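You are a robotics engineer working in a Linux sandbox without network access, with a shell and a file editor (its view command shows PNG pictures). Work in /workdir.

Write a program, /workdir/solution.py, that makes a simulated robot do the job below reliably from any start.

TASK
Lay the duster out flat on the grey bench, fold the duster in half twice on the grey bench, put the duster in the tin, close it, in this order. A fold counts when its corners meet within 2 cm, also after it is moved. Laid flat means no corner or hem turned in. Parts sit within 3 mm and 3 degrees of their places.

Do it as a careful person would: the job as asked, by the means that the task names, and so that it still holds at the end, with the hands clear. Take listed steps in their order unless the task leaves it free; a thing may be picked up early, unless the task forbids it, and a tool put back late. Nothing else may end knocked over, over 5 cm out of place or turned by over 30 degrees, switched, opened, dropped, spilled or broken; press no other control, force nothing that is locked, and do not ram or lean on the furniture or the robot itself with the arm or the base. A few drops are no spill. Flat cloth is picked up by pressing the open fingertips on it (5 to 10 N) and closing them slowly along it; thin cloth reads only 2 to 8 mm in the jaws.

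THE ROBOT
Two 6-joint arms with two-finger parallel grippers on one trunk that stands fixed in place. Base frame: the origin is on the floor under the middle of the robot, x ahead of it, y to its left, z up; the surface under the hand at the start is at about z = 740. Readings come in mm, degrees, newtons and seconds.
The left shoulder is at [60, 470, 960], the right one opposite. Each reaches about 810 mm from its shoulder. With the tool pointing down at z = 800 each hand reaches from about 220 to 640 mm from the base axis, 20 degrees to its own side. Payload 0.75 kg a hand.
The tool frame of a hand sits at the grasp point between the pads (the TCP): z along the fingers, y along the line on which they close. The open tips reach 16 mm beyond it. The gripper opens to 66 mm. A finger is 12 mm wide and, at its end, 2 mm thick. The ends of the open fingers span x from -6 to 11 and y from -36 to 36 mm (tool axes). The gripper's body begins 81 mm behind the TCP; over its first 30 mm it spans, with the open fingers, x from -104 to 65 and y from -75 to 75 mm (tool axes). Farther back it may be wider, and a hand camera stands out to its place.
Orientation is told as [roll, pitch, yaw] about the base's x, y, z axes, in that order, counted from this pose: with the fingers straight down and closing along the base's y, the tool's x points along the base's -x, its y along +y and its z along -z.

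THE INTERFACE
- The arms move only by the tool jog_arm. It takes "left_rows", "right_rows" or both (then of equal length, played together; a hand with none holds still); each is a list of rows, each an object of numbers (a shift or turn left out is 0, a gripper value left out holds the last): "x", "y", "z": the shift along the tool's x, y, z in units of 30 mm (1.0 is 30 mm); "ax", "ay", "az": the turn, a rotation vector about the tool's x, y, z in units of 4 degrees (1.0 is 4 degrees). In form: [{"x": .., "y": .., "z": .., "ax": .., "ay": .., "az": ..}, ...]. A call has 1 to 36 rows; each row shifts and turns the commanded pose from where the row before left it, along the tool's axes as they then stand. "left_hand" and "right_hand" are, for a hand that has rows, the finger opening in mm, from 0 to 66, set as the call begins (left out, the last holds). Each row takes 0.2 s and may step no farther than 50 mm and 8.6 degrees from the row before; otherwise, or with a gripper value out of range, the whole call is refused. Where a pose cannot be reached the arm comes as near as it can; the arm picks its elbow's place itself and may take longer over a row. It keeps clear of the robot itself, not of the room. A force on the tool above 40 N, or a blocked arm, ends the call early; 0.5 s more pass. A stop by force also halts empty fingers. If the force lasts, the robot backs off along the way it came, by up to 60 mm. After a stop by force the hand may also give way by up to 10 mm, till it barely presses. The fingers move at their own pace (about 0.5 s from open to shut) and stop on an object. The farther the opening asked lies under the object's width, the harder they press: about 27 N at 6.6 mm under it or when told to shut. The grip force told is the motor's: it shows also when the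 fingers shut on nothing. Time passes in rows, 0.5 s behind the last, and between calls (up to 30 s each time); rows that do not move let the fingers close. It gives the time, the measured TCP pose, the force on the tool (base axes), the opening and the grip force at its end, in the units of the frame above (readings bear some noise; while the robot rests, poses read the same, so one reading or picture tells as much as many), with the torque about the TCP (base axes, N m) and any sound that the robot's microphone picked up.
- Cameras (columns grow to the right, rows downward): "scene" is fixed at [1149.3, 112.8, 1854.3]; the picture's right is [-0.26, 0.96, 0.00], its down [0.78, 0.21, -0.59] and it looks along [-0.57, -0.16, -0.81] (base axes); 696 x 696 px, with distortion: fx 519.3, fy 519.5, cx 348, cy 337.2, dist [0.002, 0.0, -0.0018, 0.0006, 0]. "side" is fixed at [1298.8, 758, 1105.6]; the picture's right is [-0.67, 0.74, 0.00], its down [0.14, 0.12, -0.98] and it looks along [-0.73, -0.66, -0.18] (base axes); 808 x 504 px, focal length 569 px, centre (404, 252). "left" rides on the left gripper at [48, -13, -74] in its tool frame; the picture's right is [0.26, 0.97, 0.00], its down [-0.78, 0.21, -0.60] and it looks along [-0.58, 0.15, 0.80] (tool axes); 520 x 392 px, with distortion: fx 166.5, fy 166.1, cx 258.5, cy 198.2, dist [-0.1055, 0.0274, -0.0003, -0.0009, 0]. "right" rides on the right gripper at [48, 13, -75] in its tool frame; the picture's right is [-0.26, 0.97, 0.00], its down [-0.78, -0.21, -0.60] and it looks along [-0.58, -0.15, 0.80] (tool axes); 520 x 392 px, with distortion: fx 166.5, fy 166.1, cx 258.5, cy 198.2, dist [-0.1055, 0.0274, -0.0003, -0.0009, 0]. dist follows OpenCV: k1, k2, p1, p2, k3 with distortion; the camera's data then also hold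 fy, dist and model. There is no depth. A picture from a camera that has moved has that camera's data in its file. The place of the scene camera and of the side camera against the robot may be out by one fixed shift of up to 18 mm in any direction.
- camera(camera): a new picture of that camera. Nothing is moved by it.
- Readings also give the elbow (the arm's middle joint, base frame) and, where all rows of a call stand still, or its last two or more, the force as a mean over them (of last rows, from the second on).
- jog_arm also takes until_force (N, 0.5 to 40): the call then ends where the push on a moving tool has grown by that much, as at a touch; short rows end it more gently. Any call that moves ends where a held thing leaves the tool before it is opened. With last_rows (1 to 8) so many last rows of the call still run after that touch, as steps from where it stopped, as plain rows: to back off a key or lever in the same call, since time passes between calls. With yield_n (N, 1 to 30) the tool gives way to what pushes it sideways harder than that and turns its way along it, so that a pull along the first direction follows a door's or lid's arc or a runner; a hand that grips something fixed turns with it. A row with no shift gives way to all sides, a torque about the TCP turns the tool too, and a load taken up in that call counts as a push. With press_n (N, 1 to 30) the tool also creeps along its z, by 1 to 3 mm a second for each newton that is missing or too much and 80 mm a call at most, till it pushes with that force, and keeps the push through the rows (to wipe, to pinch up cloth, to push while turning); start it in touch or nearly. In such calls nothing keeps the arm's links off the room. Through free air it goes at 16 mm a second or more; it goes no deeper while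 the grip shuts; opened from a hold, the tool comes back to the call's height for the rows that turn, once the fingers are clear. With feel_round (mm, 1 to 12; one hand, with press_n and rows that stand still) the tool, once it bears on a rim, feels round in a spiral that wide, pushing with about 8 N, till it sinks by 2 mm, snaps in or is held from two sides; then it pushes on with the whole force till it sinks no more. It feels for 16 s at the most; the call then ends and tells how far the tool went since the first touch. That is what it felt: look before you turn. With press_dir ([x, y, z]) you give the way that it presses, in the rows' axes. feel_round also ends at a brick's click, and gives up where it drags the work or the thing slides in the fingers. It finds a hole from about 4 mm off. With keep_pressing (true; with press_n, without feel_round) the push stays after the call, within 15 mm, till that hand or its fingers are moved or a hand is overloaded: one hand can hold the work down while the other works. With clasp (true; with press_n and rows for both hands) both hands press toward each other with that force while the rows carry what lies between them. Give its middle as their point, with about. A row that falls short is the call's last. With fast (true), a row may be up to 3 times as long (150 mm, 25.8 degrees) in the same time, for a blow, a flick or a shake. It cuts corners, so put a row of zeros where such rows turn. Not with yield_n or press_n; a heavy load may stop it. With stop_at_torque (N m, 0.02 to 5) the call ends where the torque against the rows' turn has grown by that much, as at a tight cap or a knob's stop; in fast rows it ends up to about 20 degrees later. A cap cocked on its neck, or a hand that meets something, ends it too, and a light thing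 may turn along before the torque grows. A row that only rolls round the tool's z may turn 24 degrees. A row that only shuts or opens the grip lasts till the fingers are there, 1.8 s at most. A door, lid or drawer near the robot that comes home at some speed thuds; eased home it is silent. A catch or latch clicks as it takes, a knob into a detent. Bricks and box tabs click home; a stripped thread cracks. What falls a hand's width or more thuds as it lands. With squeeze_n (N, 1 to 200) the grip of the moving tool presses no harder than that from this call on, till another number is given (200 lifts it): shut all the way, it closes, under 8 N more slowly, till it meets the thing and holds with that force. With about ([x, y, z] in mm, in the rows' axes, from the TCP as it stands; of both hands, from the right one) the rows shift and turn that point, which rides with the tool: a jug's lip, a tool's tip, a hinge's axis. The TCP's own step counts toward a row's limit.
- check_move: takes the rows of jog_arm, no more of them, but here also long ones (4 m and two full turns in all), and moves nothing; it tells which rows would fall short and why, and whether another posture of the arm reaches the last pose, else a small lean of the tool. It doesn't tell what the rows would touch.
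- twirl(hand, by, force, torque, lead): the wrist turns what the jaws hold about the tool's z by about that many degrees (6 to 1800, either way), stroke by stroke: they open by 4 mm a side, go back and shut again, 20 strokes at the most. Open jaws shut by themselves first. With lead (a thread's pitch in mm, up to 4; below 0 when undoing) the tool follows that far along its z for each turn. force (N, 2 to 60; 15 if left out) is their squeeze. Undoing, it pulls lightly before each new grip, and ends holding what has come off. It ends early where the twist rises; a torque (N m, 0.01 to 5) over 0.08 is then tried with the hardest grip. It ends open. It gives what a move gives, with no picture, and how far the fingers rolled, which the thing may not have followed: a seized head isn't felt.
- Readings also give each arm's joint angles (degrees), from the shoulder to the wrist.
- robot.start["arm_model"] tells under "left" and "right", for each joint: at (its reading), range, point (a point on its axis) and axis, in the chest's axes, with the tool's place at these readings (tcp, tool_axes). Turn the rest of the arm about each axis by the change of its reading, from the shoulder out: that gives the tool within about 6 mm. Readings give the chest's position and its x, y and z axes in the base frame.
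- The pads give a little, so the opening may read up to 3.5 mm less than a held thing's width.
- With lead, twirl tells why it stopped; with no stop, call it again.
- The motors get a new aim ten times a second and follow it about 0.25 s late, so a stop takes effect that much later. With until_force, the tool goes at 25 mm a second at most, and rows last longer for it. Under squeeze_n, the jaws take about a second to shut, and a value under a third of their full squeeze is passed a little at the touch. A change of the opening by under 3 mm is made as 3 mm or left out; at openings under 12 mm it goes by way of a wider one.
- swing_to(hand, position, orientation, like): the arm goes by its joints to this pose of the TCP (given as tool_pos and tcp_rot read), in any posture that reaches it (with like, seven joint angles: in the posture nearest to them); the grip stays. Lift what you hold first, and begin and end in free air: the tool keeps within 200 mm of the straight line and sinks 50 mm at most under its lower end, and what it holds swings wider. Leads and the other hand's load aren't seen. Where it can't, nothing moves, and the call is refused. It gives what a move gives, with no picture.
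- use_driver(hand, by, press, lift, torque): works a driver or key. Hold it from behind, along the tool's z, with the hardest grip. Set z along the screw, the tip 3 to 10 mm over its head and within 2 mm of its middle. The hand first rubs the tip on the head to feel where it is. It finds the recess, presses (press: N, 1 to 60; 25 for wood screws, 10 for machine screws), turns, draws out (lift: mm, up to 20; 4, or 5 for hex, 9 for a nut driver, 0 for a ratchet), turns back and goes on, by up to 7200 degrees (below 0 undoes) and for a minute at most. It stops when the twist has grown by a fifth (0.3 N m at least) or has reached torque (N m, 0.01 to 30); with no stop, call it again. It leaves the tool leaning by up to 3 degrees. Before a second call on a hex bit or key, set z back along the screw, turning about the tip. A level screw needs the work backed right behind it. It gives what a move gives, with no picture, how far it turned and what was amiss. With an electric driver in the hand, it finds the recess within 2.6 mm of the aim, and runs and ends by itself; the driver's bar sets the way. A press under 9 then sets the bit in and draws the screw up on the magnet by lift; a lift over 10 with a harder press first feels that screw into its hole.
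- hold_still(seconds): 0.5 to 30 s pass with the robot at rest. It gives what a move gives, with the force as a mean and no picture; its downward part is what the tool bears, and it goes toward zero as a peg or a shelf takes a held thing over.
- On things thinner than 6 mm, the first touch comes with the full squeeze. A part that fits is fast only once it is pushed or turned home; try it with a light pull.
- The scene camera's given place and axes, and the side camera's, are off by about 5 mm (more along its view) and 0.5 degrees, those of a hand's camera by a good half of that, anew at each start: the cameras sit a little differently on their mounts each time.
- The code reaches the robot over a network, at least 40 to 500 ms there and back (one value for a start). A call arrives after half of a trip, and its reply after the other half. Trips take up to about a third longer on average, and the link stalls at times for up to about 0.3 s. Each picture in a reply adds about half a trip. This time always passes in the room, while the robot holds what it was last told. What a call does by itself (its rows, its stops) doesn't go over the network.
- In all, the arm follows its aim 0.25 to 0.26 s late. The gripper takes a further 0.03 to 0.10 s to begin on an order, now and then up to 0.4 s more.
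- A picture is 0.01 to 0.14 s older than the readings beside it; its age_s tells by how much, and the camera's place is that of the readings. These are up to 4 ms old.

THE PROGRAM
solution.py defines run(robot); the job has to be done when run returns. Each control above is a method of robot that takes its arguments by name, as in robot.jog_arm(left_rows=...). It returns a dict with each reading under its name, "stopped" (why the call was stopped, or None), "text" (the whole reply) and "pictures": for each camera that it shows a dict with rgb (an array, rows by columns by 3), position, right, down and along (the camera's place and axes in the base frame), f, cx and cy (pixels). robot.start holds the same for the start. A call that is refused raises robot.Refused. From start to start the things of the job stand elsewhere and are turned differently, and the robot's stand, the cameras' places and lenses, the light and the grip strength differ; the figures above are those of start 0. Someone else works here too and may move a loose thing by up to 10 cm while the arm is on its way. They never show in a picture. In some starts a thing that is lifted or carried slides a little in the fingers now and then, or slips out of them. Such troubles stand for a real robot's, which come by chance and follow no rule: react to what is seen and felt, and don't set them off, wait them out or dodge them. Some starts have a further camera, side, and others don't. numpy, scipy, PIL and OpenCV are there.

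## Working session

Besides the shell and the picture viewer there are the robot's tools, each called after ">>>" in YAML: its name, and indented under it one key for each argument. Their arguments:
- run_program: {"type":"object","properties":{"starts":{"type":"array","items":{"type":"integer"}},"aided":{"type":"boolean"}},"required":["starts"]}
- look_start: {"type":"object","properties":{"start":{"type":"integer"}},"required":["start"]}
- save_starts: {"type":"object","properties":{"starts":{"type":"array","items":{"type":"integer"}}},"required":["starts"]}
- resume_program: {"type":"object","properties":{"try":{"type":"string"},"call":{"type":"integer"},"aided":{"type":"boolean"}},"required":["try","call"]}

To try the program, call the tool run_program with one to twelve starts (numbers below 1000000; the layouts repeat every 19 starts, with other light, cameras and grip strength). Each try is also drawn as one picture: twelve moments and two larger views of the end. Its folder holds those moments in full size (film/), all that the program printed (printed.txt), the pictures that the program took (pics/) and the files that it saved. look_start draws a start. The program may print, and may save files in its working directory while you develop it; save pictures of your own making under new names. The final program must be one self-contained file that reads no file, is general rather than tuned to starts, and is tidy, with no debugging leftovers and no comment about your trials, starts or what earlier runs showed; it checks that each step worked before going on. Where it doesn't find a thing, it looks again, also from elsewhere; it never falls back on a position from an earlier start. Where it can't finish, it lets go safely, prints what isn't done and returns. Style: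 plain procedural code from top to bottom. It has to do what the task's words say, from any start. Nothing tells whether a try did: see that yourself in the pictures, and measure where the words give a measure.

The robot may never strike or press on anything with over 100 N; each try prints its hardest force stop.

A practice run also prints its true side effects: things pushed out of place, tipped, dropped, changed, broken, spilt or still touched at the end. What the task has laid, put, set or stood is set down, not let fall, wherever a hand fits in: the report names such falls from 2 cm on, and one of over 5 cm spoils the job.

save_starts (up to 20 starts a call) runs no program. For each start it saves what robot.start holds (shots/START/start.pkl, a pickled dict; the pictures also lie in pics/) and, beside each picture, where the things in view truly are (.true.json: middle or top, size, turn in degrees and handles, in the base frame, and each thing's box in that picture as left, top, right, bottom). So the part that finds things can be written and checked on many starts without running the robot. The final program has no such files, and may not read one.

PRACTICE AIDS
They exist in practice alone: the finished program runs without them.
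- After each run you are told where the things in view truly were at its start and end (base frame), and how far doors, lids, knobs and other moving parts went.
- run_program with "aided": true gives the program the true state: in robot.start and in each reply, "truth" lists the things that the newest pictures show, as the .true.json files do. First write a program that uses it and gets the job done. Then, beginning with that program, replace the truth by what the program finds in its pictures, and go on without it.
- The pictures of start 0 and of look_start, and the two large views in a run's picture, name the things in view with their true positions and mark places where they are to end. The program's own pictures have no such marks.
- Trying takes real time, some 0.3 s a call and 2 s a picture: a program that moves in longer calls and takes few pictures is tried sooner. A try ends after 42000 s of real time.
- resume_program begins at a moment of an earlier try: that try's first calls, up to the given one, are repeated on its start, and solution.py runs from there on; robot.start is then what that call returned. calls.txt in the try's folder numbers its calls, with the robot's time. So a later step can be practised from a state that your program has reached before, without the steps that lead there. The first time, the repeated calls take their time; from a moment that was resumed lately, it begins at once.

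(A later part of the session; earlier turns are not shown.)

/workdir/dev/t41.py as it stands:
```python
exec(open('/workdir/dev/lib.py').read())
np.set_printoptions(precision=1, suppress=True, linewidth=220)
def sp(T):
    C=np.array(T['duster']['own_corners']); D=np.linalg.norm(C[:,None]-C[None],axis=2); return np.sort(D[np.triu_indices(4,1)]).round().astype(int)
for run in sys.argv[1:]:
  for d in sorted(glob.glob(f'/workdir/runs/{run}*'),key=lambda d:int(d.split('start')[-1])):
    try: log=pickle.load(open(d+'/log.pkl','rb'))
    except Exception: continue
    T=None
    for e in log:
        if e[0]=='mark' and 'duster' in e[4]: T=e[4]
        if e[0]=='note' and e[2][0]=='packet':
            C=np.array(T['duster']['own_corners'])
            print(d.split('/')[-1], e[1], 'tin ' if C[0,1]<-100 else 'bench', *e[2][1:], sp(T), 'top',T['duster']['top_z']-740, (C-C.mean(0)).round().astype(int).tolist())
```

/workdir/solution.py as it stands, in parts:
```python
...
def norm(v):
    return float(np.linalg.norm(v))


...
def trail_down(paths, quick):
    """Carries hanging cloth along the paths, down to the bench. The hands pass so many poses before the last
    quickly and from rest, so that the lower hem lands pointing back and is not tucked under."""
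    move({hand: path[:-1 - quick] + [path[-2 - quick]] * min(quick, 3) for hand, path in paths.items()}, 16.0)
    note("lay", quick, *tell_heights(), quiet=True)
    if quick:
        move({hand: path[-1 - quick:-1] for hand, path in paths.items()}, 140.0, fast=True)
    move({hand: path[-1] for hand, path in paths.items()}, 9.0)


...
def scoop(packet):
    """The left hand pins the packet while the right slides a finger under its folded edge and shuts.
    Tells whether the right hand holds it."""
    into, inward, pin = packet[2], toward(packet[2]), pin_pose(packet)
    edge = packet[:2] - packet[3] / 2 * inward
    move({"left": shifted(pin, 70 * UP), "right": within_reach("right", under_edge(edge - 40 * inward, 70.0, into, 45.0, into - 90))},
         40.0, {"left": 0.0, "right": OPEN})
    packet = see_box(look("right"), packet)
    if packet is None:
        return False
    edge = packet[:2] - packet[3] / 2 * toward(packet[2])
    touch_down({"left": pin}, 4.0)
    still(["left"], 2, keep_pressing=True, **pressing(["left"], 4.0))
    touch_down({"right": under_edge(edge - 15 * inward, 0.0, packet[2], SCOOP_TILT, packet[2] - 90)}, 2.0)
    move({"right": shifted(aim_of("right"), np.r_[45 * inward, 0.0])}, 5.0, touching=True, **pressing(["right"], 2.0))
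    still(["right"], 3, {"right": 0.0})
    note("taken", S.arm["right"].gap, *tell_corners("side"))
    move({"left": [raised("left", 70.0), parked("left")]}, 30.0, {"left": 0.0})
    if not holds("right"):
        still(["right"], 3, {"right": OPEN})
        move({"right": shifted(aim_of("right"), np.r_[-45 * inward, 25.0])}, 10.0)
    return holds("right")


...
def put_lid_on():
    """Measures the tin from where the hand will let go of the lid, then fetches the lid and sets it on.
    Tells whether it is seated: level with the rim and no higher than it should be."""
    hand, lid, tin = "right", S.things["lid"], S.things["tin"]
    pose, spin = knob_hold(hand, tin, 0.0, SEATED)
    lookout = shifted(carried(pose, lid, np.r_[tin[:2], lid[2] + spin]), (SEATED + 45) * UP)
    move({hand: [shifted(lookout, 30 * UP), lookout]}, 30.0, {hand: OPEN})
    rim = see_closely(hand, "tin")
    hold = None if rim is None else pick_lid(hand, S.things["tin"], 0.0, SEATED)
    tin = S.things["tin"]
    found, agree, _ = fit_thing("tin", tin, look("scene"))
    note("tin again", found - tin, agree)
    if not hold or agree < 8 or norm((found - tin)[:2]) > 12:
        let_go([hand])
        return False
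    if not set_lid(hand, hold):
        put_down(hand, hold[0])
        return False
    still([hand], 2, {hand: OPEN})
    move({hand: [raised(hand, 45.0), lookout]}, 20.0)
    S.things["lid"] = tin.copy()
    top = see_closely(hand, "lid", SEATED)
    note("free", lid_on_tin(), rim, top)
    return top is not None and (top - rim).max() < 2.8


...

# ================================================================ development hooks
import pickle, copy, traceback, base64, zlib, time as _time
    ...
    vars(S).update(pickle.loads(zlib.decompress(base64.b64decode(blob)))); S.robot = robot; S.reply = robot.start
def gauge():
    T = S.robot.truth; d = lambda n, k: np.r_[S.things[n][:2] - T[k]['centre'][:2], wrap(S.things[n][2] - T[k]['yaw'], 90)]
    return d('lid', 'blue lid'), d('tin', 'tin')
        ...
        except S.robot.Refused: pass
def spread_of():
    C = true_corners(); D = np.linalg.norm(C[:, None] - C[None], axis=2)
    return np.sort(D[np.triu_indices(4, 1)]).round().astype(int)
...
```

```bash
cd /workdir; python3 dev/f3.py 054 | cut -c1-300; python3 dev/t41.py 054
```

```text
== 054_start59
 FLAT@123 FORCE
   151 see [120 243] s6 [3 8 239 242 245 248] d3.0 d-4.0 d-1.0 b:2.0/20(8,231-239) d:2.0/20(9,159-166) uneven [-3.4 -2.3 -3. ] [165.9 162.5 161. ] n:4.4/20(8,159-164) n:4.6/8(7,161-165)
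   231 see [122 121] s4 [3 3 4 6 6 7] packet [122.3 123.8] 0.98 taken 3.6 [3 3 3 4 5 6]
   267 see [133 119] s5 [6 11 12 29 37 39] packet [124.9 129. ] 0.94 taken 2.8 [6 11 11 29 36 39]
   305 see [123 125] s6 [4 6 7 10 17 17] packet [126.7 127.2] 0.96
== 054_start69
 FLAT@109
   138 see [120 243] s10 [1 6 247 248 249 250] d0.9 b:2.2/21(3,232-234) d:2.2/21(4,159-161) uneven [1.2 0.5 1.1] [161. 164.7 166.9] n:3.7/25(8,163-171) n:3.8/7(8,166-173)
   198 see [125 117] s12 [3 7 10 36 37 38] packet [122.3 129.8] 0.95 taken 2.5 [4 7 9 36 36 39]
   233 see [128 125] s12 [3 10 10 40 40 42] packet [124.1 128.9] 0.96 taken 2.8 [1 9 9 40 41 42]
   271 see [121 126] s3 [4 6 6 14 15 18] packet [129.6 123.9] 0.95
== 054_start73
 FLAT@224
   252 see [140 245] s6 [5 9 241 242 246 247] d9.0 d1.0 b:2.1/21(5,227-233) d:2.1/21(5,155-160) uneven [-11.6 -12.4 -14. ] [161.1 163. 164. ] n:4.5/23(17,146-165)
== 054_start78
 FLAT@139
   170 see [127 245] s8 [8 8 245 248 248 251] d7.9 d1.8 d2.3 d-0.9 b:2.1/19(4,235-240) d:2.1/19(4,172-177) uneven [4. 2.3 1. ] [167.3 165.4 166.9] n:3.8/24(8,163-171) n:2.1/0(8,165-172)
   241 see [121 169] s11 [1 8 165 166 171 172]
   252 see [124 226] s20 [1 8 192 193 199 200] d2.5 b:2.1/24(7,210-215) d:2.1/24(7,131-135) uneven [-0.7 -0.3 0.2] [156.8 151.3 141.8] n:3.8/24(5,116-123) n:3.5/5(6,119-123)
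   311 see [127 98] s17 [2 3 9 10 12 13]
   319 see [127 98] s17 [2 3 9 10 12 13]
== 054_start88
 FLAT@152
   178 see [131 246] s10 [6 13 240 244 246 251] d5.8 d0.1 b:1.5/22(7,238-245) d:1.5/22(8,195-204) uneven [36.2 19.9 10.4] [144.5 217. 193.9]
   218 see [134 193] s35 [8 9 204 209 212 217]
   229 see [132 200] s31 [8 9 207 211 215 219]
   235 see [132 200] s31 [8 9 207 211 215 219]
== 054_start92
 FLAT@216
   244 see [124 245] s6 [4 8 244 245 248 249] d2.0 d1.0 b:2.0/30(3,236-241) pinch [2.0, 30.0] d:2.0/29(3,162-167) uneven [-0.8 -2.4 -2.9] [160.9 160.1 160.8] n:0.0/25(2,165-166) n:2.0/0(2,164-165)
   293 see [121 165] s8 [1 2 164 164 165 165]
== 054_start97
 FLAT@142
   168 see [145 243] s8 [11 14 244 246 246 247]
   174 see [145 243] s8 [11 14 244 246 246 247]
== 54_start107
 FLAT@108
   137 see [120 245] s10 [7 9 239 242 246 249] d-0.9 b:1.9/29(8,230-237) d:1.9/30(8,146-154) uneven [36.1 16.6 -7.4] [190. 179.3 168. ]
   167 see [123 162] s16 [7 7 158 162 165 169]
   178 see [122 234] s24 [3 11 211 214 218 221] d4.0 d1.6 b:1.9/27(10,216-223) d:1.9/28(9,151-157) uneven [4.9 7.6 4.8] [165.1 162.7 161.8] n:1.8/33(4,156-162) n:2.2/2(8,152-162)
   242 see [120 140] s19 [20 29 36 38 51 52] packet [150.6 133.4] 0.87
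   256 see [125 141] s22 [23 30 31 49 50 63]
== 54_start111
 FLAT@119
   150 see [121 245] s18 [11 12 237 247 247 257] d0.9 b:1.9/26(18,224-243) d:1.9/26(21,206-240)
   181 see [123 223] s45 [16 19 207 222 225 241]
   193 see [119 240] s12 [16 20 208 223 227 242] d8.7 d-0.5 b:1.9/30(17,211-240) d:1.9/30(22,149-185) uneven [-5.7 -1.5 -5.1] [163.1 171. 169.8] n:8.6/33(24,156-195) n:3.1/6(14,165-185)
   259 see [142 133] s20 [5 20 24 28 43 48] packet [131.8 142.5] 0.85 taken 2.2 [6 22 23 28 45 50]
   294 see [139 136] s23 [14 30 37 39 45 55] packet [136.1 138.4] 0.83 taken 2.2 [14 27 44 46 48 55]
== 54_start116
 FLAT@187
   214 see [123 245] s10 [5 10 243 247 248 252] d1.0 b:1.5/26(4,238-246) d:1.5/26(4,187-191)
   247 see [110 200] s49 [11 14 206 210 217 221]
   259 see [111 216] s46 [9 12 209 216 221 227]
   265 see [111 216] s43 [9 12 209 216 221 227]
== 54_start126
 FLAT@102
   133 see [130 247] s14 [8 14 235 242 245 252] d4.0 d2.0 d-2.0 b:0.0/18(10,238-252) pinch [0.0, 17.5]
   178 see [122 237] s16 [6 10 238 243 247 252]
   190 see [119 249] s6 [5 9 239 244 247 252] d-1.8 b:1.7/22(8,236-250) d:1.4/22(12,210-227) uneven [5.8 2.6 31.5] [212.3 222.7 201.3]
   220 see [124 212] s19 [12 14 208 219 222 233]
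   232 see [118 250] s7 [12 13 230 241 243 254] d-4.9 d0.3 b:1.7/25(12,233-252) d:1.4/24(11,202-219) uneven [-3. 45.3 63.1] [186.1 250.6 241.1]
   270 see [127 214] s29 [5 18 195 200 210 215]
== 54_start130

054_start59 233 bench [122.3 123.8] 0.98 [3 3 4 6 6 7] top 14.0 [[1, -2, 1], [-3, 2, 0], [0, 2, 0], [1, -4, -1]]
054_start59 269 bench [124.9 129. ] 0.94 [ 6 11 12 29 37 39] top 29.0 [[13, 2, 0], [9, 6, 0], [3, -4, 0], [-26, -4, 0]]
054_start59 305 tin  [126.7 127.2] 0.96 [ 4  6  7 10 17 17] top 26.0 [[4, 4, 1], [2, 6, 0], [0, 0, -1], [-6, -9, -1]]
054_start69 200 bench [122.3 129.8] 0.95 [ 3  7 10 36 37 38] top 26.0 [[9, 6, 1], [3, 10, 0], [0, 9, 0], [-12, -25, -1]]
054_start69 235 bench [124.1 128.9] 0.96 [ 3 10 10 40 40 42] top 25.0 [[11, 3, 1], [5, 11, 1], [3, 9, 0], [-19, -24, -1]]
054_start69 271 tin  [129.6 123.9] 0.95 [ 4  6  6 14 15 18] top 23.0 [[3, -1, 1], [4, 5, 1], [1, 4, -1], [-9, -7, -1]]
054_start107 244 bench [150.6 133.4] 0.87 [20 29 36 38 51 52] top 25.0 [[-20, -5, 15], [-10, -23, -6], [4, 12, -5], [24, 15, -5]]
054_start111 261 bench [131.8 142.5] 0.85 [ 5 20 24 28 43 48] top 34.0 [[20, -19, 4], [-14, 14, -2], [-10, 12, -2], [4, -7, -2]]
054_start111 296 bench [136.1 138.4] 0.83 [14 30 37 39 45 55] top 39.0 [[21, -21, 8], [-14, 20, -2], [0, 18, -2], [-7, -18, -2]]
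```

```bash
cd /workdir; ls -lt dev | awk '{print $6,$7,$8,$5,$9}' | head -150 | column -c 200; ls runs | sed 's/_start.*//' | uniq -c | awk '{printf "%s:%s ", $2,$1}'
```

```text
002:1 003:1 004:4 005:8 006:8 007:8 008:12 009:1 010:1 011:1 012:1 013:1 014:1 015:1 016:1 017:1 018:1 019:1 020:1 021:1 022:1 023:1 024:1 025:1 026:1 027:1 028:1 029:1 030:1 031:1 032:12 033:1 034:1 035:12 036:12 037:12 038:12 039:12 040:1 041:1 042:1 043:1 044:1 045:1 046:1 047:1 048:12 049:1 050:1 051:12 052:1 053:1 054:12 bad:1 bash: column: command not found
```

```bash
cd /workdir; python3 - <<'E'
exec(open('/workdir/dev/lib.py').read())
for run in ('054_start59','054_start69','054_start78'):
    log=pickle.load(open(f'/workdir/runs/{run}/log.pkl','rb')); print(run)
    for e in log:
        if e[0]=='note' and e[2][0]=='trail': print(e[1],e[2][1],e[2][2],e[2][3].round(),e[2][4].round().astype(int).tolist())
E
```

```text
054_start59
216 left 1 [271. 306. 138.] [[59, 16, 39], [56, 14, 32], [59, 12, 32], [55, -7, 35]]
218 left 2 [270. 308. 117.] [[57, 20, 18], [55, 18, 11], [57, 17, 11], [52, -3, 12]]
220 left 3 [287. 211.  89.] [[57, 58, 3], [51, 64, 1], [55, 62, 1], [55, 49, 1]]
222 left 4 [291. 183.  66.] [[55, 74, 2], [49, 79, 2], [53, 78, 2], [53, 70, 1]]
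224 left 5 [298. 155.  31.] [[47, 104, 3], [41, 108, 2], [45, 107, 1], [47, 99, 1]]
226 left 6 [300. 134.  12.] [[47, 107, 3], [42, 112, 2], [46, 112, 2], [47, 107, 1]]
252 right 1 [287. 199. 108.] [[59, 38, 15], [56, 26, 6], [57, 13, 3], [50, 4, 4]]
254 right 2 [281. 226. 119.] [[62, 27, 24], [57, 16, 15], [58, 4, 13], [48, 1, 14]]
256 right 3 [283. 226.  90.] [[54, 25, 2], [53, 21, 1], [55, 4, 1], [44, 4, 1]]
258 right 4 [290. 183.  51.] [[46, 76, 1], [44, 74, 1], [42, 63, 1], [7, 68, 1]]
260 right 5 [294. 154.  38.] [[41, 104, 1], [37, 106, 1], [35, 89, 1], [1, 88, 1]]
262 right 6 [300. 133.  20.] [[45, 107, 1], [41, 111, 1], [35, 102, 1], [6, 101, 1]]
290 right 0 [ 335. -213.  156.] [[59, 31, 73], [57, 30, 64], [54, 25, 67], [40, 12, 65]]
292 right 1 [ 334. -212.  130.] [[54, 40, 47], [51, 38, 38], [49, 33, 41], [33, 23, 39]]
294 right 2 [ 361. -254.  110.] [[42, 58, 29], [36, 58, 23], [34, 54, 26], [19, 43, 25]]
296 right 3 [ 388. -290.   74.] [[36, 73, 5], [33, 72, 5], [33, 65, 5], [28, 55, 5]]
298 right 4 [ 404. -315.   46.] [[25, 94, 7], [22, 93, 6], [22, 86, 5], [16, 77, 5]]
300 right 5 [ 414. -326.   27.] [[18, 103, 7], [15, 103, 6], [15, 96, 5], [10, 87, 5]]
054_start69
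183 left 1 [270. 305. 139.] [[56, 22, 36], [49, 19, 29], [45, 9, 25], [38, -8, 30]]
185 left 2 [269. 308. 118.] [[54, 23, 14], [44, 18, 5], [42, 12, 2], [36, -3, 6]]
187 left 3 [286. 212.  86.] [[50, 70, 5], [42, 74, 2], [40, 74, 1], [21, 36, 1]]
189 left 4 [293. 182.  66.] [[46, 86, 2], [39, 89, 2], [36, 87, 1], [19, 50, 1]]
191 left 5 [295. 155.  32.] [[40, 111, 2], [34, 114, 1], [31, 112, 1], [18, 74, 0]]
193 left 6 [301. 136.  11.] [[35, 118, 2], [29, 120, 1], [26, 119, 1], [14, 84, 0]]
218 right 1 [291. 194. 108.] [[46, 42, 41], [45, 32, 26], [43, 29, 24], [41, 3, 36]]
220 right 2 [282. 219. 120.] [[47, 42, 54], [47, 32, 39], [45, 31, 37], [42, 4, 48]]
222 right 3 [285. 220.  86.] [[46, 43, 20], [45, 32, 5], [44, 31, 3], [40, 4, 14]]
224 right 4 [296. 179.  53.] [[40, 67, 1], [36, 68, 1], [38, 61, 1], [15, 27, 1]]
226 right 5 [302. 150.  38.] [[39, 77, 2], [32, 85, 2], [31, 83, 1], [9, 49, 1]]
228 right 6 [311. 129.  23.] [[39, 86, 3], [32, 94, 2], [30, 92, 1], [7, 59, 1]]
256 right 0 [ 455. -350.  154.] [[56, -20, 71], [50, -18, 61], [47, -19, 60], [17, -24, 68]]
258 right 1 [ 455. -350.  129.] [[58, -14, 47], [53, -11, 37], [48, -14, 35], [18, -15, 41]]
260 right 2 [ 435. -394.  110.] [[63, 1, 31], [59, 6, 22], [58, 7, 21], [27, 4, 31]]
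262 right 3 [ 418. -437.   77.] [[66, 11, 6], [65, 14, 5], [63, 12, 5], [51, 5, 5]]
264 right 4 [ 409. -466.   43.] [[80, 44, 6], [79, 46, 5], [75, 45, 5], [64, 29, 5]]
266 right 5 [ 401. -479.   28.] [[84, 48, 7], [84, 51, 6], [80, 50, 5], [70, 39, 5]]
054_start78
296 left 1 [290. 307. 137.] [[44, 33, 67], [43, 32, 63], [57, 19, 63], [54, 6, 60]]
298 left 2 [289. 313. 120.] [[45, 38, 52], [43, 37, 47], [57, 27, 46], [54, 14, 42]]
300 left 3 [304. 217.  86.] [[44, 44, 21], [42, 43, 16], [57, 30, 13], [53, 15, 8]]
302 left 4 [312. 184.  65.] [[44, 52, 5], [41, 53, 1], [55, 50, 1], [52, 48, 1]]
304 left 5 [318. 158.  32.] [[39, 80, 3], [36, 82, 2], [50, 79, 2], [47, 78, 1]]
306 left 6 [318. 139.  13.] [[40, 85, 3], [35, 89, 2], [47, 90, 1], [44, 91, 1]]
```

```bash
cd /workdir; ls -lt --time-style=+%d-%H:%M dev | awk '{printf "%s %s(%s)  ", $6,$7,$5}'; echo; ls runs/012* runs/041*
```

```text
 ()  29-13:49 x2.py(1014)  29-13:49 src_053(4096)  29-13:46 t54.py(1276)  29-13:05 x1.py(613)  29-13:05 blobs.py(3173)  29-13:04 shots.py(684)  29-13:03 f3.py(1254)  29-10:49 full.py(65)  29-10:48 t50.py(806)  29-09:40 src_048(4096)  29-08:13 smoke.py(1873)  29-08:12 t44.py(1065)  29-08:12 t43.py(351)  29-07:48 t42.py(535)  29-07:45 hooks.py(4937)  29-07:45 src_039(4096)  29-06:55 t41.py(815)  29-06:53 lib.py(2804)  29-06:53 t40.py(1394)  29-06:50 src_038(4096)  29-06:50 src_037(4096)  29-06:50 src_035(4096)  29-06:50 src_032(4096)  29-06:50 src_old(4096)  29-04:01 t33.py(2001)  29-03:55 t32.py(821)  29-03:54 t31.py(1220)  29-03:54 t30.py(1049)  29-03:53 t29.py(1125)  29-03:52 t28.py(954)  29-03:52 t27.py(343)  29-03:51 lids.py(575)  29-03:50 t26.py(1335)  29-03:50 t25.py(1070)  29-03:49 f2.py(1141)  29-02:06 cls2.py(2351)  29-01:57 cache.py(703)  29-00:32 ed.py(282)  29-00:31 flats.py(1274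)  29-00:29 pick.py(1231)  29-00:26 chain2.py(1299)  29-00:26 chain.py(3621)  29-00:22 hangs.py(966)  28-23:36 e10.py(4446)  28-23:25 lays.py(1471)  28-23:23 close.py(737)  28-23:19 sees.py(1320)  28-21:45 t24.py(1607)  28-21:43 t23.py(673)  28-21:42 cls.py(1973)  28-21:41 data.py(1468)  28-21:23 e9.py(1703)  28-20:44 brief.sh(425)  28-19:26 says.py(711)  28-19:12 names.py(615)  28-19:12 resume.py(873)  28-19:11 t22.py(1204)  28-19:10 t21.py(674)  28-18:13 t20.py(600)  28-17:39 t19.py(1508)  28-17:00 t18.py(955)  28-16:16 v.py(22)  28-15:23 e8.py(1247)  28-15:11 e7.py(1149)  28-14:34 e6.py(1089)  28-14:31 strip.py(1048)  28-14:11 build.sh(144)  28-13:26 e5.py(2736)  28-13:04 e4.py(1745)  28-13:01 t17.py(1190)  28-13:00 t16.py(1411)  28-12:34 t13.py(835)  28-12:34 e3.py(3051)  28-12:31 t15.py(1386)  28-12:30 t14.py(902)  28-12:00 e2.py(2886)  28-11:58 t12.py(1010)  28-11:57 t11.py(773)  28-11:56 t10.py(862)  28-11:31 t9.py(258)  28-11:31 e1.py(3491)  28-11:30 t8.py(788)  28-11:28 t7.py(1472)  28-11:22 t5.py(1353)  28-11:21 t6.py(2105)  28-11:19 t4.py(1248)  28-11:19 t3.py(1543)  28-11:18 t1.py(484)  28-11:15 t2.py(1608)  28-11:14 cal2.pkl(30730)  28-11:14 cal2.py(3944)  28-11:14 cal0.py(3939)  28-11:12 cal1.py(1241)  28-11:12 cal.pkl(190577)  28-11:01 base1.py(1612)  28-11:00 geo0.py(1375)  28-10:59 mont.py(813)  28-10:57 base0.py(2192)  
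runs/012_start13:
calls.txt
film.png
log.pkl
printed.txt
solution.py

runs/041_start22:
calls.txt
film
film.png
log.pkl
pics
printed.txt
solution.py
```

```bash
cd /workdir; python3 - <<'E'
import glob,re,difflib
for r in list(range(9,32))+[33,34]+list(range(40,48)):
    d=glob.glob(f'runs/{r:03d}*')[0]; s=open(d+'/solution.py').read()
    tail=s[s.rfind('development hooks'):]
    tail='\n'.join(l for l in tail.split('\n') if len(l)<400)
    i=tail.rfind('BLOB'); 
    defs=re.findall(r'def (\w+)',tail[tail.find('def gauge'):])
    docs=re.findall(r'def (\w*(?:fold|ridge|scoop|edge|end|crease|strip)\w*)\(',s)
    print(r,d[-8:],[x for x in defs if x not in ('gauge','note','glance','layout','lid_on_tin','rect_of','run','spread_of','tell_corners','witness','confess','tell_heights','shot')],sorted(set(docs)))
E
cat dev/e7.py dev/e8.py | cut -c1-220
```

```text
9 _start17 ['see', 'fold', 'do_fold', 'folds', 'body'] ['do_fold', 'edge_misses', 'fold', 'fold_path', 'folds']
10 _start13 ['see', 'fold', 'do_fold', 'folds', 'body'] ['do_fold', 'edge_misses', 'fold', 'fold_path', 'folds']
11 _start17 ['resumed', 'see', 'fold', 'do_fold', 'folds', 'body'] ['do_fold', 'edge_misses', 'fold', 'fold_path', 'folds']
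12 _start13 ['resumed', 'see', 'fold', 'do_fold', 'folds', 'body'] ['do_fold', 'edge_misses', 'fold', 'fold_path', 'folds']
13 _start17 ['resumed', 'see', 'fold', 'do_fold', 'folds', 'body', 'corners', 'body'] ['do_fold', 'edge_misses', 'fold', 'fold_path', 'folds']
14 _start17 ['resumed', 'see', 'fold', 'do_fold', 'folds', 'body', 'corners', 'body', 'at'] ['do_fold', 'edge_misses', 'fold', 'fold_path', 'folds', 'scoop']
15 _start17 ['resumed', 'see', 'fold', 'do_fold', 'folds', 'body', 'corners', 'body', 'at'] ['do_fold', 'edge_misses', 'fold', 'fold_path', 'folds', 'scoop']
16 _start13 ['resumed', 'see', 'fold', 'do_fold', 'folds', 'body', 'corners', 'box_of', 'fold1', 'body'] ['do_fold', 'edge_misses', 'fold', 'fold1', 'fold_path', 'folds', 'scoop']
17 _start13 ['resumed', 'see', 'fold', 'do_fold', 'folds', 'body', 'corners', 'box_of', 'fold1', 'body', 'body', 'plan', 'at'] ['do_fold', 'edge_misses', 'fold', 'fold1', 'fold_path', 'folds', 'scoop']
18 _start13 ['resumed', 'see', 'fold', 'do_fold', 'folds', 'body', 'corners', 'box_of', 'fold1', 'body', 'body', 'plan', 'at'] ['do_fold', 'edge_misses', 'fold', 'fold1', 'fold_path', 'folds', 'scoop']
19 _start13 ['resumed', 'see', 'fold', 'do_fold', 'folds', 'body', 'corners', 'box_of', 'fold1', 'body', 'body'] ['do_fold', 'edge_misses', 'fold', 'fold1', 'fold_path', 'folds', 'scoop']
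20 _start13 ['resumed', 'see', 'fold', 'do_fold', 'folds', 'body', 'corners', 'box_of', 'fold1', 'body', 'body'] ['do_fold', 'edge_misses', 'fold', 'fold1', 'fold_path', 'folds', 'scoop']
21 _start13 ['resumed', 'see', 'fold', 'do_fold', 'folds', 'body', 'corners', 'box_of', 'fold1', 'body', 'body', 'at'] ['do_fold', 'edge_misses', 'fold', 'fold1', 'fold_path', 'folds', 'scoop']
22 _start13 ['resumed', 'see', 'fold', 'do_fold', 'folds', 'body', 'corners', 'box_of', 'fold1', 'body', 'body'] ['do_fold', 'edge_misses', 'fold', 'fold1', 'fold_path', 'folds', 'scoop']
23 _start13 ['resumed', 'see', 'fold', 'do_fold', 'folds', 'body', 'corners', 'box_of', 'fold1', 'body', 'corners', 'body', 'at'] ['do_fold', 'edge_misses', 'fold', 'fold1', 'fold_path', 'folds', 'scoop']
24 _start13 ['resumed', 'see', 'fold', 'do_fold', 'folds', 'body', 'corners', 'box_of', 'fold1', 'body', 'corners', 'body'] ['do_fold', 'edge_misses', 'fold', 'fold1', 'fold_path', 'folds', 'scoop']
25 _start13 ['resumed', 'see', 'fold', 'do_fold', 'folds', 'body', 'corners', 'box_of', 'fold1', 'body', 'corners', 'lay', 'body'] ['do_fold', 'edge_misses', 'fold', 'fold1', 'fold_path', 'folds', 'scoop']
26 _start13 ['resumed', 'see', 'fold', 'do_fold', 'folds', 'body', 'corners', 'box_of', 'fold1', 'body', 'corners', 'lay', 'body'] ['do_fold', 'edge_misses', 'fold', 'fold1', 'fold_path', 'folds', 'scoop']
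27 _start13 ['resumed', 'see', 'fold', 'do_fold', 'folds', 'body', 'corners', 'box_of', 'fold1', 'body', 'corners', 'lay', 'body'] ['do_fold', 'edge_misses', 'fold', 'fold1', 'fold_path', 'folds', 'scoop']
28 _start13 ['resumed', 'see', 'fold', 'do_fold', 'folds', 'body', 'corners', 'box_of', 'fold1', 'body', 'corners', 'lay', 'body'] ['do_fold', 'edge_misses', 'fold', 'fold1', 'fold_path', 'folds', 'scoop']
29 _start13 ['resumed', 'see', 'fold', 'do_fold', 'folds', 'body', 'corners', 'box_of', 'fold1', 'body', 'corners', 'lay', 'edge_pose', 'body'] ['do_fold', 'edge_misses', 'edge_pose', 'fold', 'fold1', 'fold_path', 'folds', 'scoop']
30 _start13 ['resumed', 'body'] ['edge_misses', 'first_fold_holds', 'first_fold_path', 'fold_again', 'fold_once', 'raise_ridge', 'under_edge']
31 _start13 ['resumed', 'body'] ['edge_misses', 'first_fold_holds', 'first_fold_path', 'fold_again', 'fold_once', 'raise_ridge', 'under_edge']
33 3_start4 ['resumed', 'watch', 'body'] ['edge_misses', 'first_fold_holds', 'first_fold_path', 'fold_again', 'fold_once', 'raise_ridge', 'under_edge']
34 4_start4 ['resumed', 'watch', 'lay', 'body'] ['edge_misses', 'first_fold_holds', 'first_fold_path', 'fold_again', 'fold_once', 'raise_ridge', 'under_edge']
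40 _start22 ['resumed', 'body'] ['edge_misses', 'first_fold_holds', 'first_fold_path', 'fold_again', 'fold_once', 'grip_ridge', 'pinch_crease', 'see_strip', 'straighten_strip', 'under_edge']
41 _start22 ['resumed', 'body'] ['edge_misses', 'first_fold_holds', 'first_fold_path', 'fold_again', 'fold_once', 'grip_ridge', 'pinch_crease', 'see_strip', 'straighten_strip', 'under_edge']
42 _start22 ['resumed', 'body'] ['edge_misses', 'first_fold_holds', 'first_fold_path', 'fold_again', 'fold_once', 'grip_ridge', 'pinch_crease', 'see_strip', 'straighten_strip', 'under_edge']
43 _start22 ['resumed', 'body'] ['edge_misses', 'first_fold_holds', 'first_fold_path', 'fold_again', 'fold_once', 'grip_ridge', 'pinch_crease', 'see_strip', 'straighten_strip', 'under_edge']
44 _start22 ['resumed', 'body'] ['edge_misses', 'first_fold_holds', 'first_fold_path', 'fold_again', 'fold_once', 'grip_ridge', 'pinch_crease', 'see_strip', 'straighten_strip', 'under_edge']
45 _start22 ['resumed', 'body'] ['depth_on_crease', 'edge_misses', 'first_fold_holds', 'first_fold_path', 'fold_again', 'fold_once', 'grip_ridge', 'pinch_crease', 'see_strip', 'straighten_strip', 'under_edge']
46 _start22 ['resumed', 'body'] ['depth_on_crease', 'edge_misses', 'first_fold_holds', 'first_fold_path', 'fold_again', 'fold_once', 'grip_ridge', 'pinch_crease', 'see_strip', 'straighten_strip', 'under_edge']
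47 _start22 ['resumed', 'body'] ['depth_on_crease', 'edge_misses', 'first_fold_holds', 'first_fold_path', 'fold_again', 'fold_once', 'grip_ridge', 'pinch_crease', 'see_strip', 'straighten_strip', 'under_edge']
def corners(tag): say(tag, true_corners().ravel())
def body(robot):
    resumed(robot); c, size, a = rect_of(see('F1')); h = 'left'; u = toward(a); v = across(u)
    p = c + u * 0 + v * (size[1] / 2 - 22); pose = above(p, 0), grip_axes(a, 24); assert has_room(h, pose)
    move({h: shifted(pose, 90 * UP)}, 40.0, {h: OPEN}); o = footprint([look(h)], c - 200, c + 200)[0]
    band = o[abs((o - p) @ u) < 8]; hi, lo = ((band - p) @ v).max(), ((band - p) @ v).min(); say(hi, lo)
    pose = shifted(pose, np.r_[v * (hi - 22), 0])
    scoop({h: pose}, -v); glance('side', h); corners('got')
    start = shifted(pose, np.r_[-v * 28, 0]); R = 122 - 50
    def at(s, z, roll): return within_reach(h, turned(shifted(start, np.r_[-v * s, z]), np.r_[u * roll, 0]))
    move({h: [at(25, 42, 0), at(R, 60, 0)]}, 10.0); glance('side', h); corners('top')
    move({h: [at(2 * R - 30, 42, 0), at(2 * R - 4, 14, 0)]}, 10.0); glance('side', h); corners('over'); say(pose_of(h)[0] - start[0])
    still([h], 2, {h: 40.}); glance('side', h); corners('open')
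    move({h: [at(2 * R + 20, 16, 0), at(2 * R + 20, 80, 0)]}, 10.0); glance('side', h); see('F2'); corners('')
def corners(tag):
    C = true_corners(); D = np.linalg.norm(C[:, None, :2] - C[None, :, :2], axis=2)
    say(tag, C.astype(int).ravel(), 'near', np.sort(D, 1)[:, 1].round(), 'max', D.max().round(), 'top', S.robot.truth['duster']['top_z'])
def box_of(outline):
    c, size, a = rect_of(outline); return fit_box(outline, np.r_[c, a, size])
def fold1(goal):
    box = box_of(see()); c, a = box[:2], box[2]; mid = np.r_[c, a + 180]; say(box)
    poses = fold({h: c + SIDE[h] * toward(a + 90) * 106 for h in HANDS}, a, goal, mid)
    move({h: shifted(poses[h], 110 * UP) for h in HANDS}, 40.0, {h: OPEN for h in HANDS})
    for h in HANDS:
        b = see_box(h, np.r_[box[:3], DUSTER, DUSTER], (1e4 * 0 + .01, 300)); say(h, b)
        poses[h] = above(b[:2] + SIDE[h] * toward(b[2] + 90) * 106, 0), poses[h][1]
    pinch(poses, 9.0); mark('pinched')
    paths = {h: fold_path(poses[h], mid, 0, goal) for h in HANDS}
    move({h: p[:3] for h, p in paths.items()}, 14.0); glance('side', 'scene'); corners('hang')
    move({h: p[3:] for h, p in paths.items()}, 14.0); glance('side', 'left'); corners('down')
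    let_go(HANDS)
def body(robot):
    resumed(robot); fold1(np.array([290., 40., 180.])); say(box_of(see('F1'))); corners('F1'); glance('side')
```

```bash
cd /workdir; for r in 014 015 017 018 019 020 021 022; do echo "== $r"; cut -c1-200 runs/${r}_*/printed.txt | tail -9; done; python3 - <<'E'
import glob
s=open(glob.glob('/workdir/runs/018*')[0]+'/solution.py').read()
i=s.rfind('def scoop'); print(s[i:i+1500]); i=s.rfind('def body'); print(s[i:i+1800])
E
```

```text
== 014
  File "solution.py", line 1185, in dev_run
    body(spy)
    ~~~~^^^^^
  File "solution.py", line 1269, in body
    p = c + u * 12 + v * (size[1] / 2 - 22); pose = above(p, 0), grip_axes(a, 24); assert has_room(h, pose)
                                                                                          ~~~~~~~~^^^^^^^^^
AssertionError

wall 2
== 015
[125 157s] scooped [('l', 2.8, 20.8)]
[127 157s] got [ 400.   93.  748.  409. -125.  754.  419. -112.  743.  379.   86.  766.]
[130 160s] top [ 380.   41.  799.  411. -128.  753.  420. -114.  743.  394.   14.  813.]
[133 163s] over [ 399.  -24.  790.  411. -128.  753.  420. -114.  743.  401.  -48.  783.]
[133 163s] [  10.4 -124.7   23.2]
[136 165s] open [ 413.  -14.  767.  411. -128.  753.  420. -114.  743.  405.  -52.  777.]
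[141 171s] F2 0.28 [127.9 137.3] sides [ 97. 107.  19.   6.] diag [96. 15.] top 777.0
[141 171s]  [ 416.  -24.  777.  411. -128.  753.  420. -114.  743.  415. -116.  745.]
wall 255
== 017
    ~~~~^^^^^^^^^^^^^^^^^^^^^^^^^^^^^^^^^^^^^^^^^^^^^^^^^^^^^^^^^^^^^^^^
  File "solution.py", line 536, in move
    tracks[hand] += joint_leg(hand, tracks[hand][-1], leg[1], count)
                    ~~~~~~~~~^^^^^^^^^^^^^^^^^^^^^^^^^^^^^^^^^^^^^^^
  File "solution.py", line 500, in joint_leg
    raise Trouble(f"the {hand} hand cannot reach {np.round(goal[0])}")
<run_path>.Trouble: the left hand cannot reach [328. 122. 756.]

wall 282
== 018
[204 283s] got [398 161 741 397 164 741 394 -77 745 371 -57 770] near [ 3.  3. 30. 30.] max 241.0 top 783.0
[207 287s] top [398 163 741 397 164 741 408   3 741 368  23 840] near [ 1.  1. 45. 45.] max 161.0 top 848.0
[210 290s] over [398 163 741 397 164 741 416  68 742 354 100 792] near [ 1.  1. 70. 70.] max 98.0 top 802.0
[210 290s] [-0.4 -3.   6. ]
[213 292s] open [398 163 741 397 164 741 417  71 741 367 100 777] near [ 1.  1. 58. 58.] max 95.0 top 778.0
[216 294s] mid [397 163 741 397 164 741 418  70 741 367 170 763] near [ 1.  1. 95. 31.] max 112.0 top 769.0
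[219 297s] swept [397 163 741 397 164 741 419  70 744 366 172 763] near [ 1.  1. 96. 32.] max 115.0 top 770.0
[222 298s] F2 [397 163 741 397 164 741 419  70 744 366 172 763] near [ 1.  1. 96. 32.] max 115.0 top 770.0
wall 381
== 019
resumed 016_start13:185
[188 265s] [330.9  38.2   1.5 122.4 243.5]
[194 275s] pinch [('l', 1.9, 26.9)]
[196 275s] got [399 142 741 386 162 741 403 -81 741 408 -59 742] near [24. 24. 23. 23.] max 244.0 top 773.0
[199 277s] 45 [403 131 742 386 162 741 396 -80 743 409 -32 742] near [35. 35. 50. 50.] max 242.0 top 805.0
[202 279s] 80 [410  83 741 373 158 741 386 -77 744 409   0 742] near [83. 84. 80. 80.] max 235.0 top 838.0
wall 224
== 020
resumed 016_start13:185
[188 265s] [330.8  38.2   1.6 122.5 243.5]
[199 280s] pinch [('l', 1.9, 19.2)]
[201 280s] got [372 164 742 374 166 741 380 -78 741 378 -79 742] near [3. 3. 2. 2.] max 245.0 top 754.0
[204 282s] 45 [362 163 742 364 164 741 365 -76 741 363 -76 741] near [2. 2. 2. 2.] max 240.0 top 795.0
[207 284s] 80 [337 146 742 335 145 741 346 -63 741 343 -64 741] near [2. 2. 3. 3.] max 210.0 top 834.0
wall 294
== 021
resumed 020_start13:204
[207 285s] 120 [351 106 741 347 107 741 360 -23 741 361 -28 741] near [4. 4. 5. 5.] max 136.0 top 874.0
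[210 287s] 155 [379  73 762 383  71 750 391   8 759 390   6 759] near [4. 4. 2. 2.] max 68.0 top 912.0
[213 289s] 185 [381  69 786 385  68 773 391   4 783 390   1 783] near [4. 4. 3. 3.] max 69.0 top 935.0
[216 292s] 100 [377 118 740 393  96 741 388  50 741 389  44 741] near [27. 27.  6.  6.] max 75.0 top 855.0
[219 296s] 8 [375 133 741 377 108 741 416 114 741 414 111 741] near [25. 25.  4.  4.] max 45.0 top 770.0
[223 300s] F2 [382 122 741 388  95 741 428 102 741 426  99 741] near [28. 28.  4.  4.] max 50.0 top 773.0
wall 229
== 022
resumed 021_start13:210
[219 295s] hang [392   5 780 380   9 762 347  -9 765 352 -25 775] near [13. 13. 17. 17.] max 50.0 top 928.0
[226 303s] 2.5
[228 303s] both [372  -5 779 360   4 761 340  17 764 351 -22 777] near [15. 15. 24. 27.] max 41.0 top 929.0
[231 307s] one [371  -5 780 358   2 762 336  14 765 347 -24 779] near [15. 15. 25. 28.] max 40.0 top 925.0
[234 311s] turned [393  75 822 402  61 799 387  33 790 411  24 824] near [17. 17. 26. 26.] max 54.0 top 943.0
[236 315s] laid [405 -10 741 403  10 741 390   5 741 411 -24 741] near [15. 14. 14. 15.] max 36.0 top 807.0
[241 318s] F2 [407 -10 741 404  10 741 390   5 741 411 -24 741] near [15. 15. 15. 15.] max 36.0 top 781.0
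wall 367
def scoop(poses, inward, span, force=9.0):
    """Grips all layers at an edge: the inner fingertip pins them while the outer one sweeps the edge up against it.
    The poses straddle the edge. Tells whether all hands hold cloth."""
    touch_down(poses, force, {hand: span for hand in poses})
    level(poses, force)
    gaps = np.linspace(span, 0.0, 5)
    for before, gap in zip(gaps, gaps[1:]):
        step = np.r_[inward * (before - max(gap, 3.0)) / 2, 0.0]
        move({hand: shifted(aim_of(hand), step) for hand in poses}, 30.0, {hand: gap for hand in poses},
             touching=True, **pressing(poses, force))
    S.floor = {hand: pose_of(hand)[0][2] for hand in poses}
    move({hand: shifted(pose, np.r_[inward * (span / 2 + 3), 28.0]) for hand, pose in poses.items()}, 5.0, {hand: 0.0 for hand in poses})
    note("scooped", [(hand[0], S.arm[hand].gap, S.reply[hand + "_grip_force"], S.floor[hand]) for hand in poses])
    return all(map(holds, poses))


# ---------------------------------------------------------------- laying the duster flat

def see_duster():
    """Parks the hands and gives the duster's outline and where bare bench shows beside it."""
    park()
    S.scene = look("scene")
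    return footprint([S.scene], *bench_limits())


def work_middle():
    """The middle of the place where the duster is spread: within both hands' reach, between the tin and the lid."""
    right = square_corners(S.things["tin"], TIN_HALF)[:, 1].max()
    left = square_corners(S.things
def body(robot):
    resumed(robot); box = box_of(see_duster()[0]); h = 'left'; G = 42.; span = 50.
    def plan(box):
        w = toward(box[2] + 90); end = box[:2] - w * box[4] / 2
        return w, end, end + w * (G - span / 2)
    w, end, p = plan(box); lean = 24.
    move({h: (above(p + w * 30, 110), grip_axes(box[2], lean))}, 40.0, {h: OPEN})
    box = see_box(h, np.r_[box[:4], DUSTER]); say(box); w, end, p = plan(box); u = -across(w)
    pose = above(p, 0), grip_axes(box[2], lean)
    scoop({h: pose}, w, span); glance('side', h); corners('got')
    z0 = S.floor[h] - BENCH_Z - 1; L = DUSTER
    def at(s, z, roll, lean=lean): return above(end + w * s, z + z0), turn(np.r_[-u * roll, 0]) @ grip_axes(box[2], lean)
    move({h: [at(G + 25, 45, 0), at(L / 2, 68, 0)]}, 10.0); glance('side', h); corners('top')
    move({h: [at(L - G - 28, 48, 5), at(L - G, 14, 8)]}, 10.0); glance('side', h); corners('over'); say(pose_of(h)[0] - at(L - G, 14, 0)[0])
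    S.x = dict(end=end, w=w, u=u, z0=z0, yaw=box[2]); mark('over')
    still([h], 2, {h: 30.}); glance('side', h); corners('open')
    move({h: [at(L - G + 30, 9, 0, 20)]}, 6.0); glance('side', h); corners('mid')
    move({h: [at(L - G + 85, 9, 0, 20)]}, 10.0); glance('side', h); corners('swept')
    move({h: [at(L - G + 60, 100, 0, 20)]}, 30.0);  glance('side', h); corners('F2')
```

```bash
cd /workdir; for r in 032 035 036 037 038 039 048; do f=$(ls -d runs/${r}_* | head -1)/solution.py; echo "== $r"; grep -n "^SECOND_LAY\|^FIRST_LAY\|^RIDGE" $f | cut -c1-170; grep -n "lay_down(" $f | cut -c1-190; done; for r in 033 034; do echo "== $r"; cut -c1-200 runs/${r}_*/printed.txt | tail -22; done; python3 - <<'E'
import glob,pickle,numpy as np
for r in ('032','035','036','037','038','039','048','051'):
  for d in sorted(glob.glob(f'/workdir/runs/{r}*')):
    try: log=pickle.load(open(d+'/log.pkl','rb'))
    except Exception: continue
    on=False
    for e in log:
        if e[0]=='mark' and e[2]=='fold2': on=True
        elif e[0]=='mark' and on and e[2] in('see','packet') and 'duster' in e[4]:
            C=np.array(e[4]['duster']['own_corners']); D=np.linalg.norm(C[:,None]-C[None],axis=2); print(d[-11:],e[1],np.sort(D[np.triu_indices(4,1)]).round().astype(int)); on=False
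E
```

```text
== 032
1198:def lay_down(paths):
1252:    held = lay_down({hand: [within_reach(hand, pose) for pose in first_fold_path(poses[hand], start, end)] for hand in HANDS})
1312:    held = lay_down({hand: [raised(hand, 120.0)] + path})
1395:    return holds("right") and lay_down({"right": tin_path()[1:]}) and lies_in_tin()
== 035
1240:def lay_down(paths):
1295:    held = lay_down({hand: [within_reach(hand, pose) for pose in first_fold_path(poses[hand], start, end)] for hand in HANDS})
1380:    held = lay_down({hand: [raised(hand, 120.0)] + path})
1472:    return holds("right") and lay_down({"right": tin_path()[1:]}) and lies_in_tin()
== 036
1240:def lay_down(paths):
1295:    held = lay_down({hand: [within_reach(hand, pose) for pose in first_fold_path(poses[hand], start, end)] for hand in HANDS})
1380:    held = lay_down({hand: [raised(hand, 120.0)] + path})
1472:    return holds("right") and lay_down({"right": tin_path()[1:]}) and lies_in_tin()
== 037
1257:def lay_down(paths):
1312:    held = lay_down({hand: [within_reach(hand, pose) for pose in first_fold_path(poses[hand], start, end)] for hand in HANDS})
1390:            return see_packet(end[2]) if lay_down({hand: [raised(hand, 120.0)] + path}) else None
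1485:    return holds("right") and lay_down({"right": tin_path()[1:]}) and lies_in_tin()
== 038
1294:def lay_down(paths):
1349:    held = lay_down({hand: [within_reach(hand, pose) for pose in first_fold_path(poses[hand], start, end)] for hand in HANDS})
1441:            return see_packet(end[2]) if lay_down({hand: [raised(hand, 120.0)] + path}) else None
1536:    return holds("right") and lay_down({"right": tin_path()[1:]}) and lies_in_tin()
== 039
1314:def lay_down(paths, quick):
1369:    held = lay_down({hand: [within_reach(hand, pose) for pose in first_fold_path(poses[hand], start, end)] for hand in HANDS}, 2)
1474:            return see_packet(end[2]) if lay_down({hand: [raised(hand, 120.0)] + path}, 2) else None
1566:    return holds("right") and lay_down({"right": tin_path()[1:]}, 0) and lies_in_tin()
== 048
1310:FIRST_LAY = ((-135, 135, 0.4), (-135, 114, 0.5), (-55, 82, 0.8), (-22, 44, 1.0), (0, 11, 1.0))
1311:SECOND_LAY = ((-135, 135, 0.4), (-130, 125, 0.5), (-110, 100, 0.6), (-70, 78, 0.8), (-20, 32, 1.0), (0, 11, 1.0))
1314:RIDGE = ((-12, 42), (-30, 52), (-40, 26), (64, 16), (22, 18))   # advance and height, from the pinch on the crease
1324:def lay_down(paths, quick):
1379:    held = lay_down({hand: [within_reach(hand, pose) for pose in first_fold_path(poses[hand], start, end)] for hand in HANDS}, 2)
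1516:            return see_packet(end[2]) if lay_down({hand: [raised(hand, 120.0)] + path}, 0) else None
1606:    return holds("right") and lay_down({"right": tin_path()[1:]}, 0) and lies_in_tin()
== 033
resumed 032_start4:152
[153 229s] SEE [236 238] stray 5 area 0.98 | open 0.99 [239 240 244 248 343 344] top 7
[153 229s] pair 180.0 r c2/15 l c3/14
[153 229s] [('right', 87, 90), ('left', -94, -90)]
[169 248s] taut 218.2
[172 248s] 1.0 0.0
[200 269s] SEE [231 236] stray 55 area 0.82 | open 0.88 [165 239 243 243 286 337] top 21
wall 346
== 034
resumed 032_start4:152
[153 229s] SEE [236 238] stray 6 area 0.98 | open 0.99 [239 240 244 248 343 344] top 7
[153 229s] pair 180.0 r c2/15 l c3/14
[153 229s] [('right', 87, 90), ('left', -93, -90)]
[172 251s] True [1.7, 1.7]
[179 258s] taut 226.0
[181 258s] 1.0 0.0
[196 274s] SEE [223 236] stray 14 area 0.91 | open 0.95 [209 238 244 245 330 331] top 20
[196 274s] pair 180.0 r c2/14 l c3/13
[196 274s] [('right', 59, 90), ('left', -103, -90)]
[210 292s] True [1.7, 2.0]
[215 300s] taut 216.2
[215 300s] 1.0 0.0
[222 316s] SEE [217 236] stray 19 area 0.87 | open 0.93 [204 210 238 244 310 326] top 22
wall 636
032_start10 217 [ 3  3  5 11 13 15]
/032_start2 207 [ 4  4  6  7  8 11]
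/032_start6 364 [ 4  4  6  9  9 13]
/032_start8 319 [14 16 38 52 53 67]
035_start12 141 [  1   9 138 139 147 148]
035_start14 168 [  1   3 147 148 150 151]
035_start14 299 [  2   7 155 156 157 158]
035_start17 179 [  4   6 152 155 157 160]
035_start17 282 [  7   8 152 159 160 167]
035_start18 218 [  1   3 163 164 165 166]
/035_start9 147 [ 1  6  9 10 14 14]
/037_start0 229 [ 1  2  2 10 11 12]
037_start13 159 [ 2  4  4  9  9 12]
037_start16 170 [ 3  6  6  6 12 12]
/037_start6 373 [2 5 5 5 9 9]
/037_start8 211 [28 40 56 61 78 83]
038_start11 210 [ 9 10 15 32 42 46]
038_start14 259 [23 25 27 36 47 55]
038_start18 257 [ 50  58  73  76 109 125]
/038_start2 171 [ 3  4  5  8 12 13]
/038_start4 305 [ 8  9 11 11 15 18]
/038_start7 278 [2 2 3 6 7 8]
039_start21 293 [ 2  3  5  5  8 10]
039_start25 182 [ 5  6  8  9 14 16]
039_start27 275 [ 4  5  6 45 49 51]
039_start29 282 [ 7  8 14 16 20 22]
039_start30 223 [ 5  6  6 14 16 19]
048_start31 203 [ 1  3 13 13 14 14]
048_start33 381 [1 2 2 4 5 5]
048_start34 429 [ 4  6  8 10 11 12]
048_start35 276 [2 3 3 4 5 6]
048_start38 585 [ 4  4  5 10 13 13]
048_start40 192 [ 1  9 10 24 29 31]
048_start42 439 [ 2  9 10 12 12 16]
051_start43 635 [ 28  60  68  95 107 131]
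051_start44 546 [ 5 26 26 27 27 28]
051_start47 306 [ 3  3  4 31 33 34]
051_start49 466 [ 2  3  4 11 12 12]
051_start54 179 [3 3 6 6 7 7]
```

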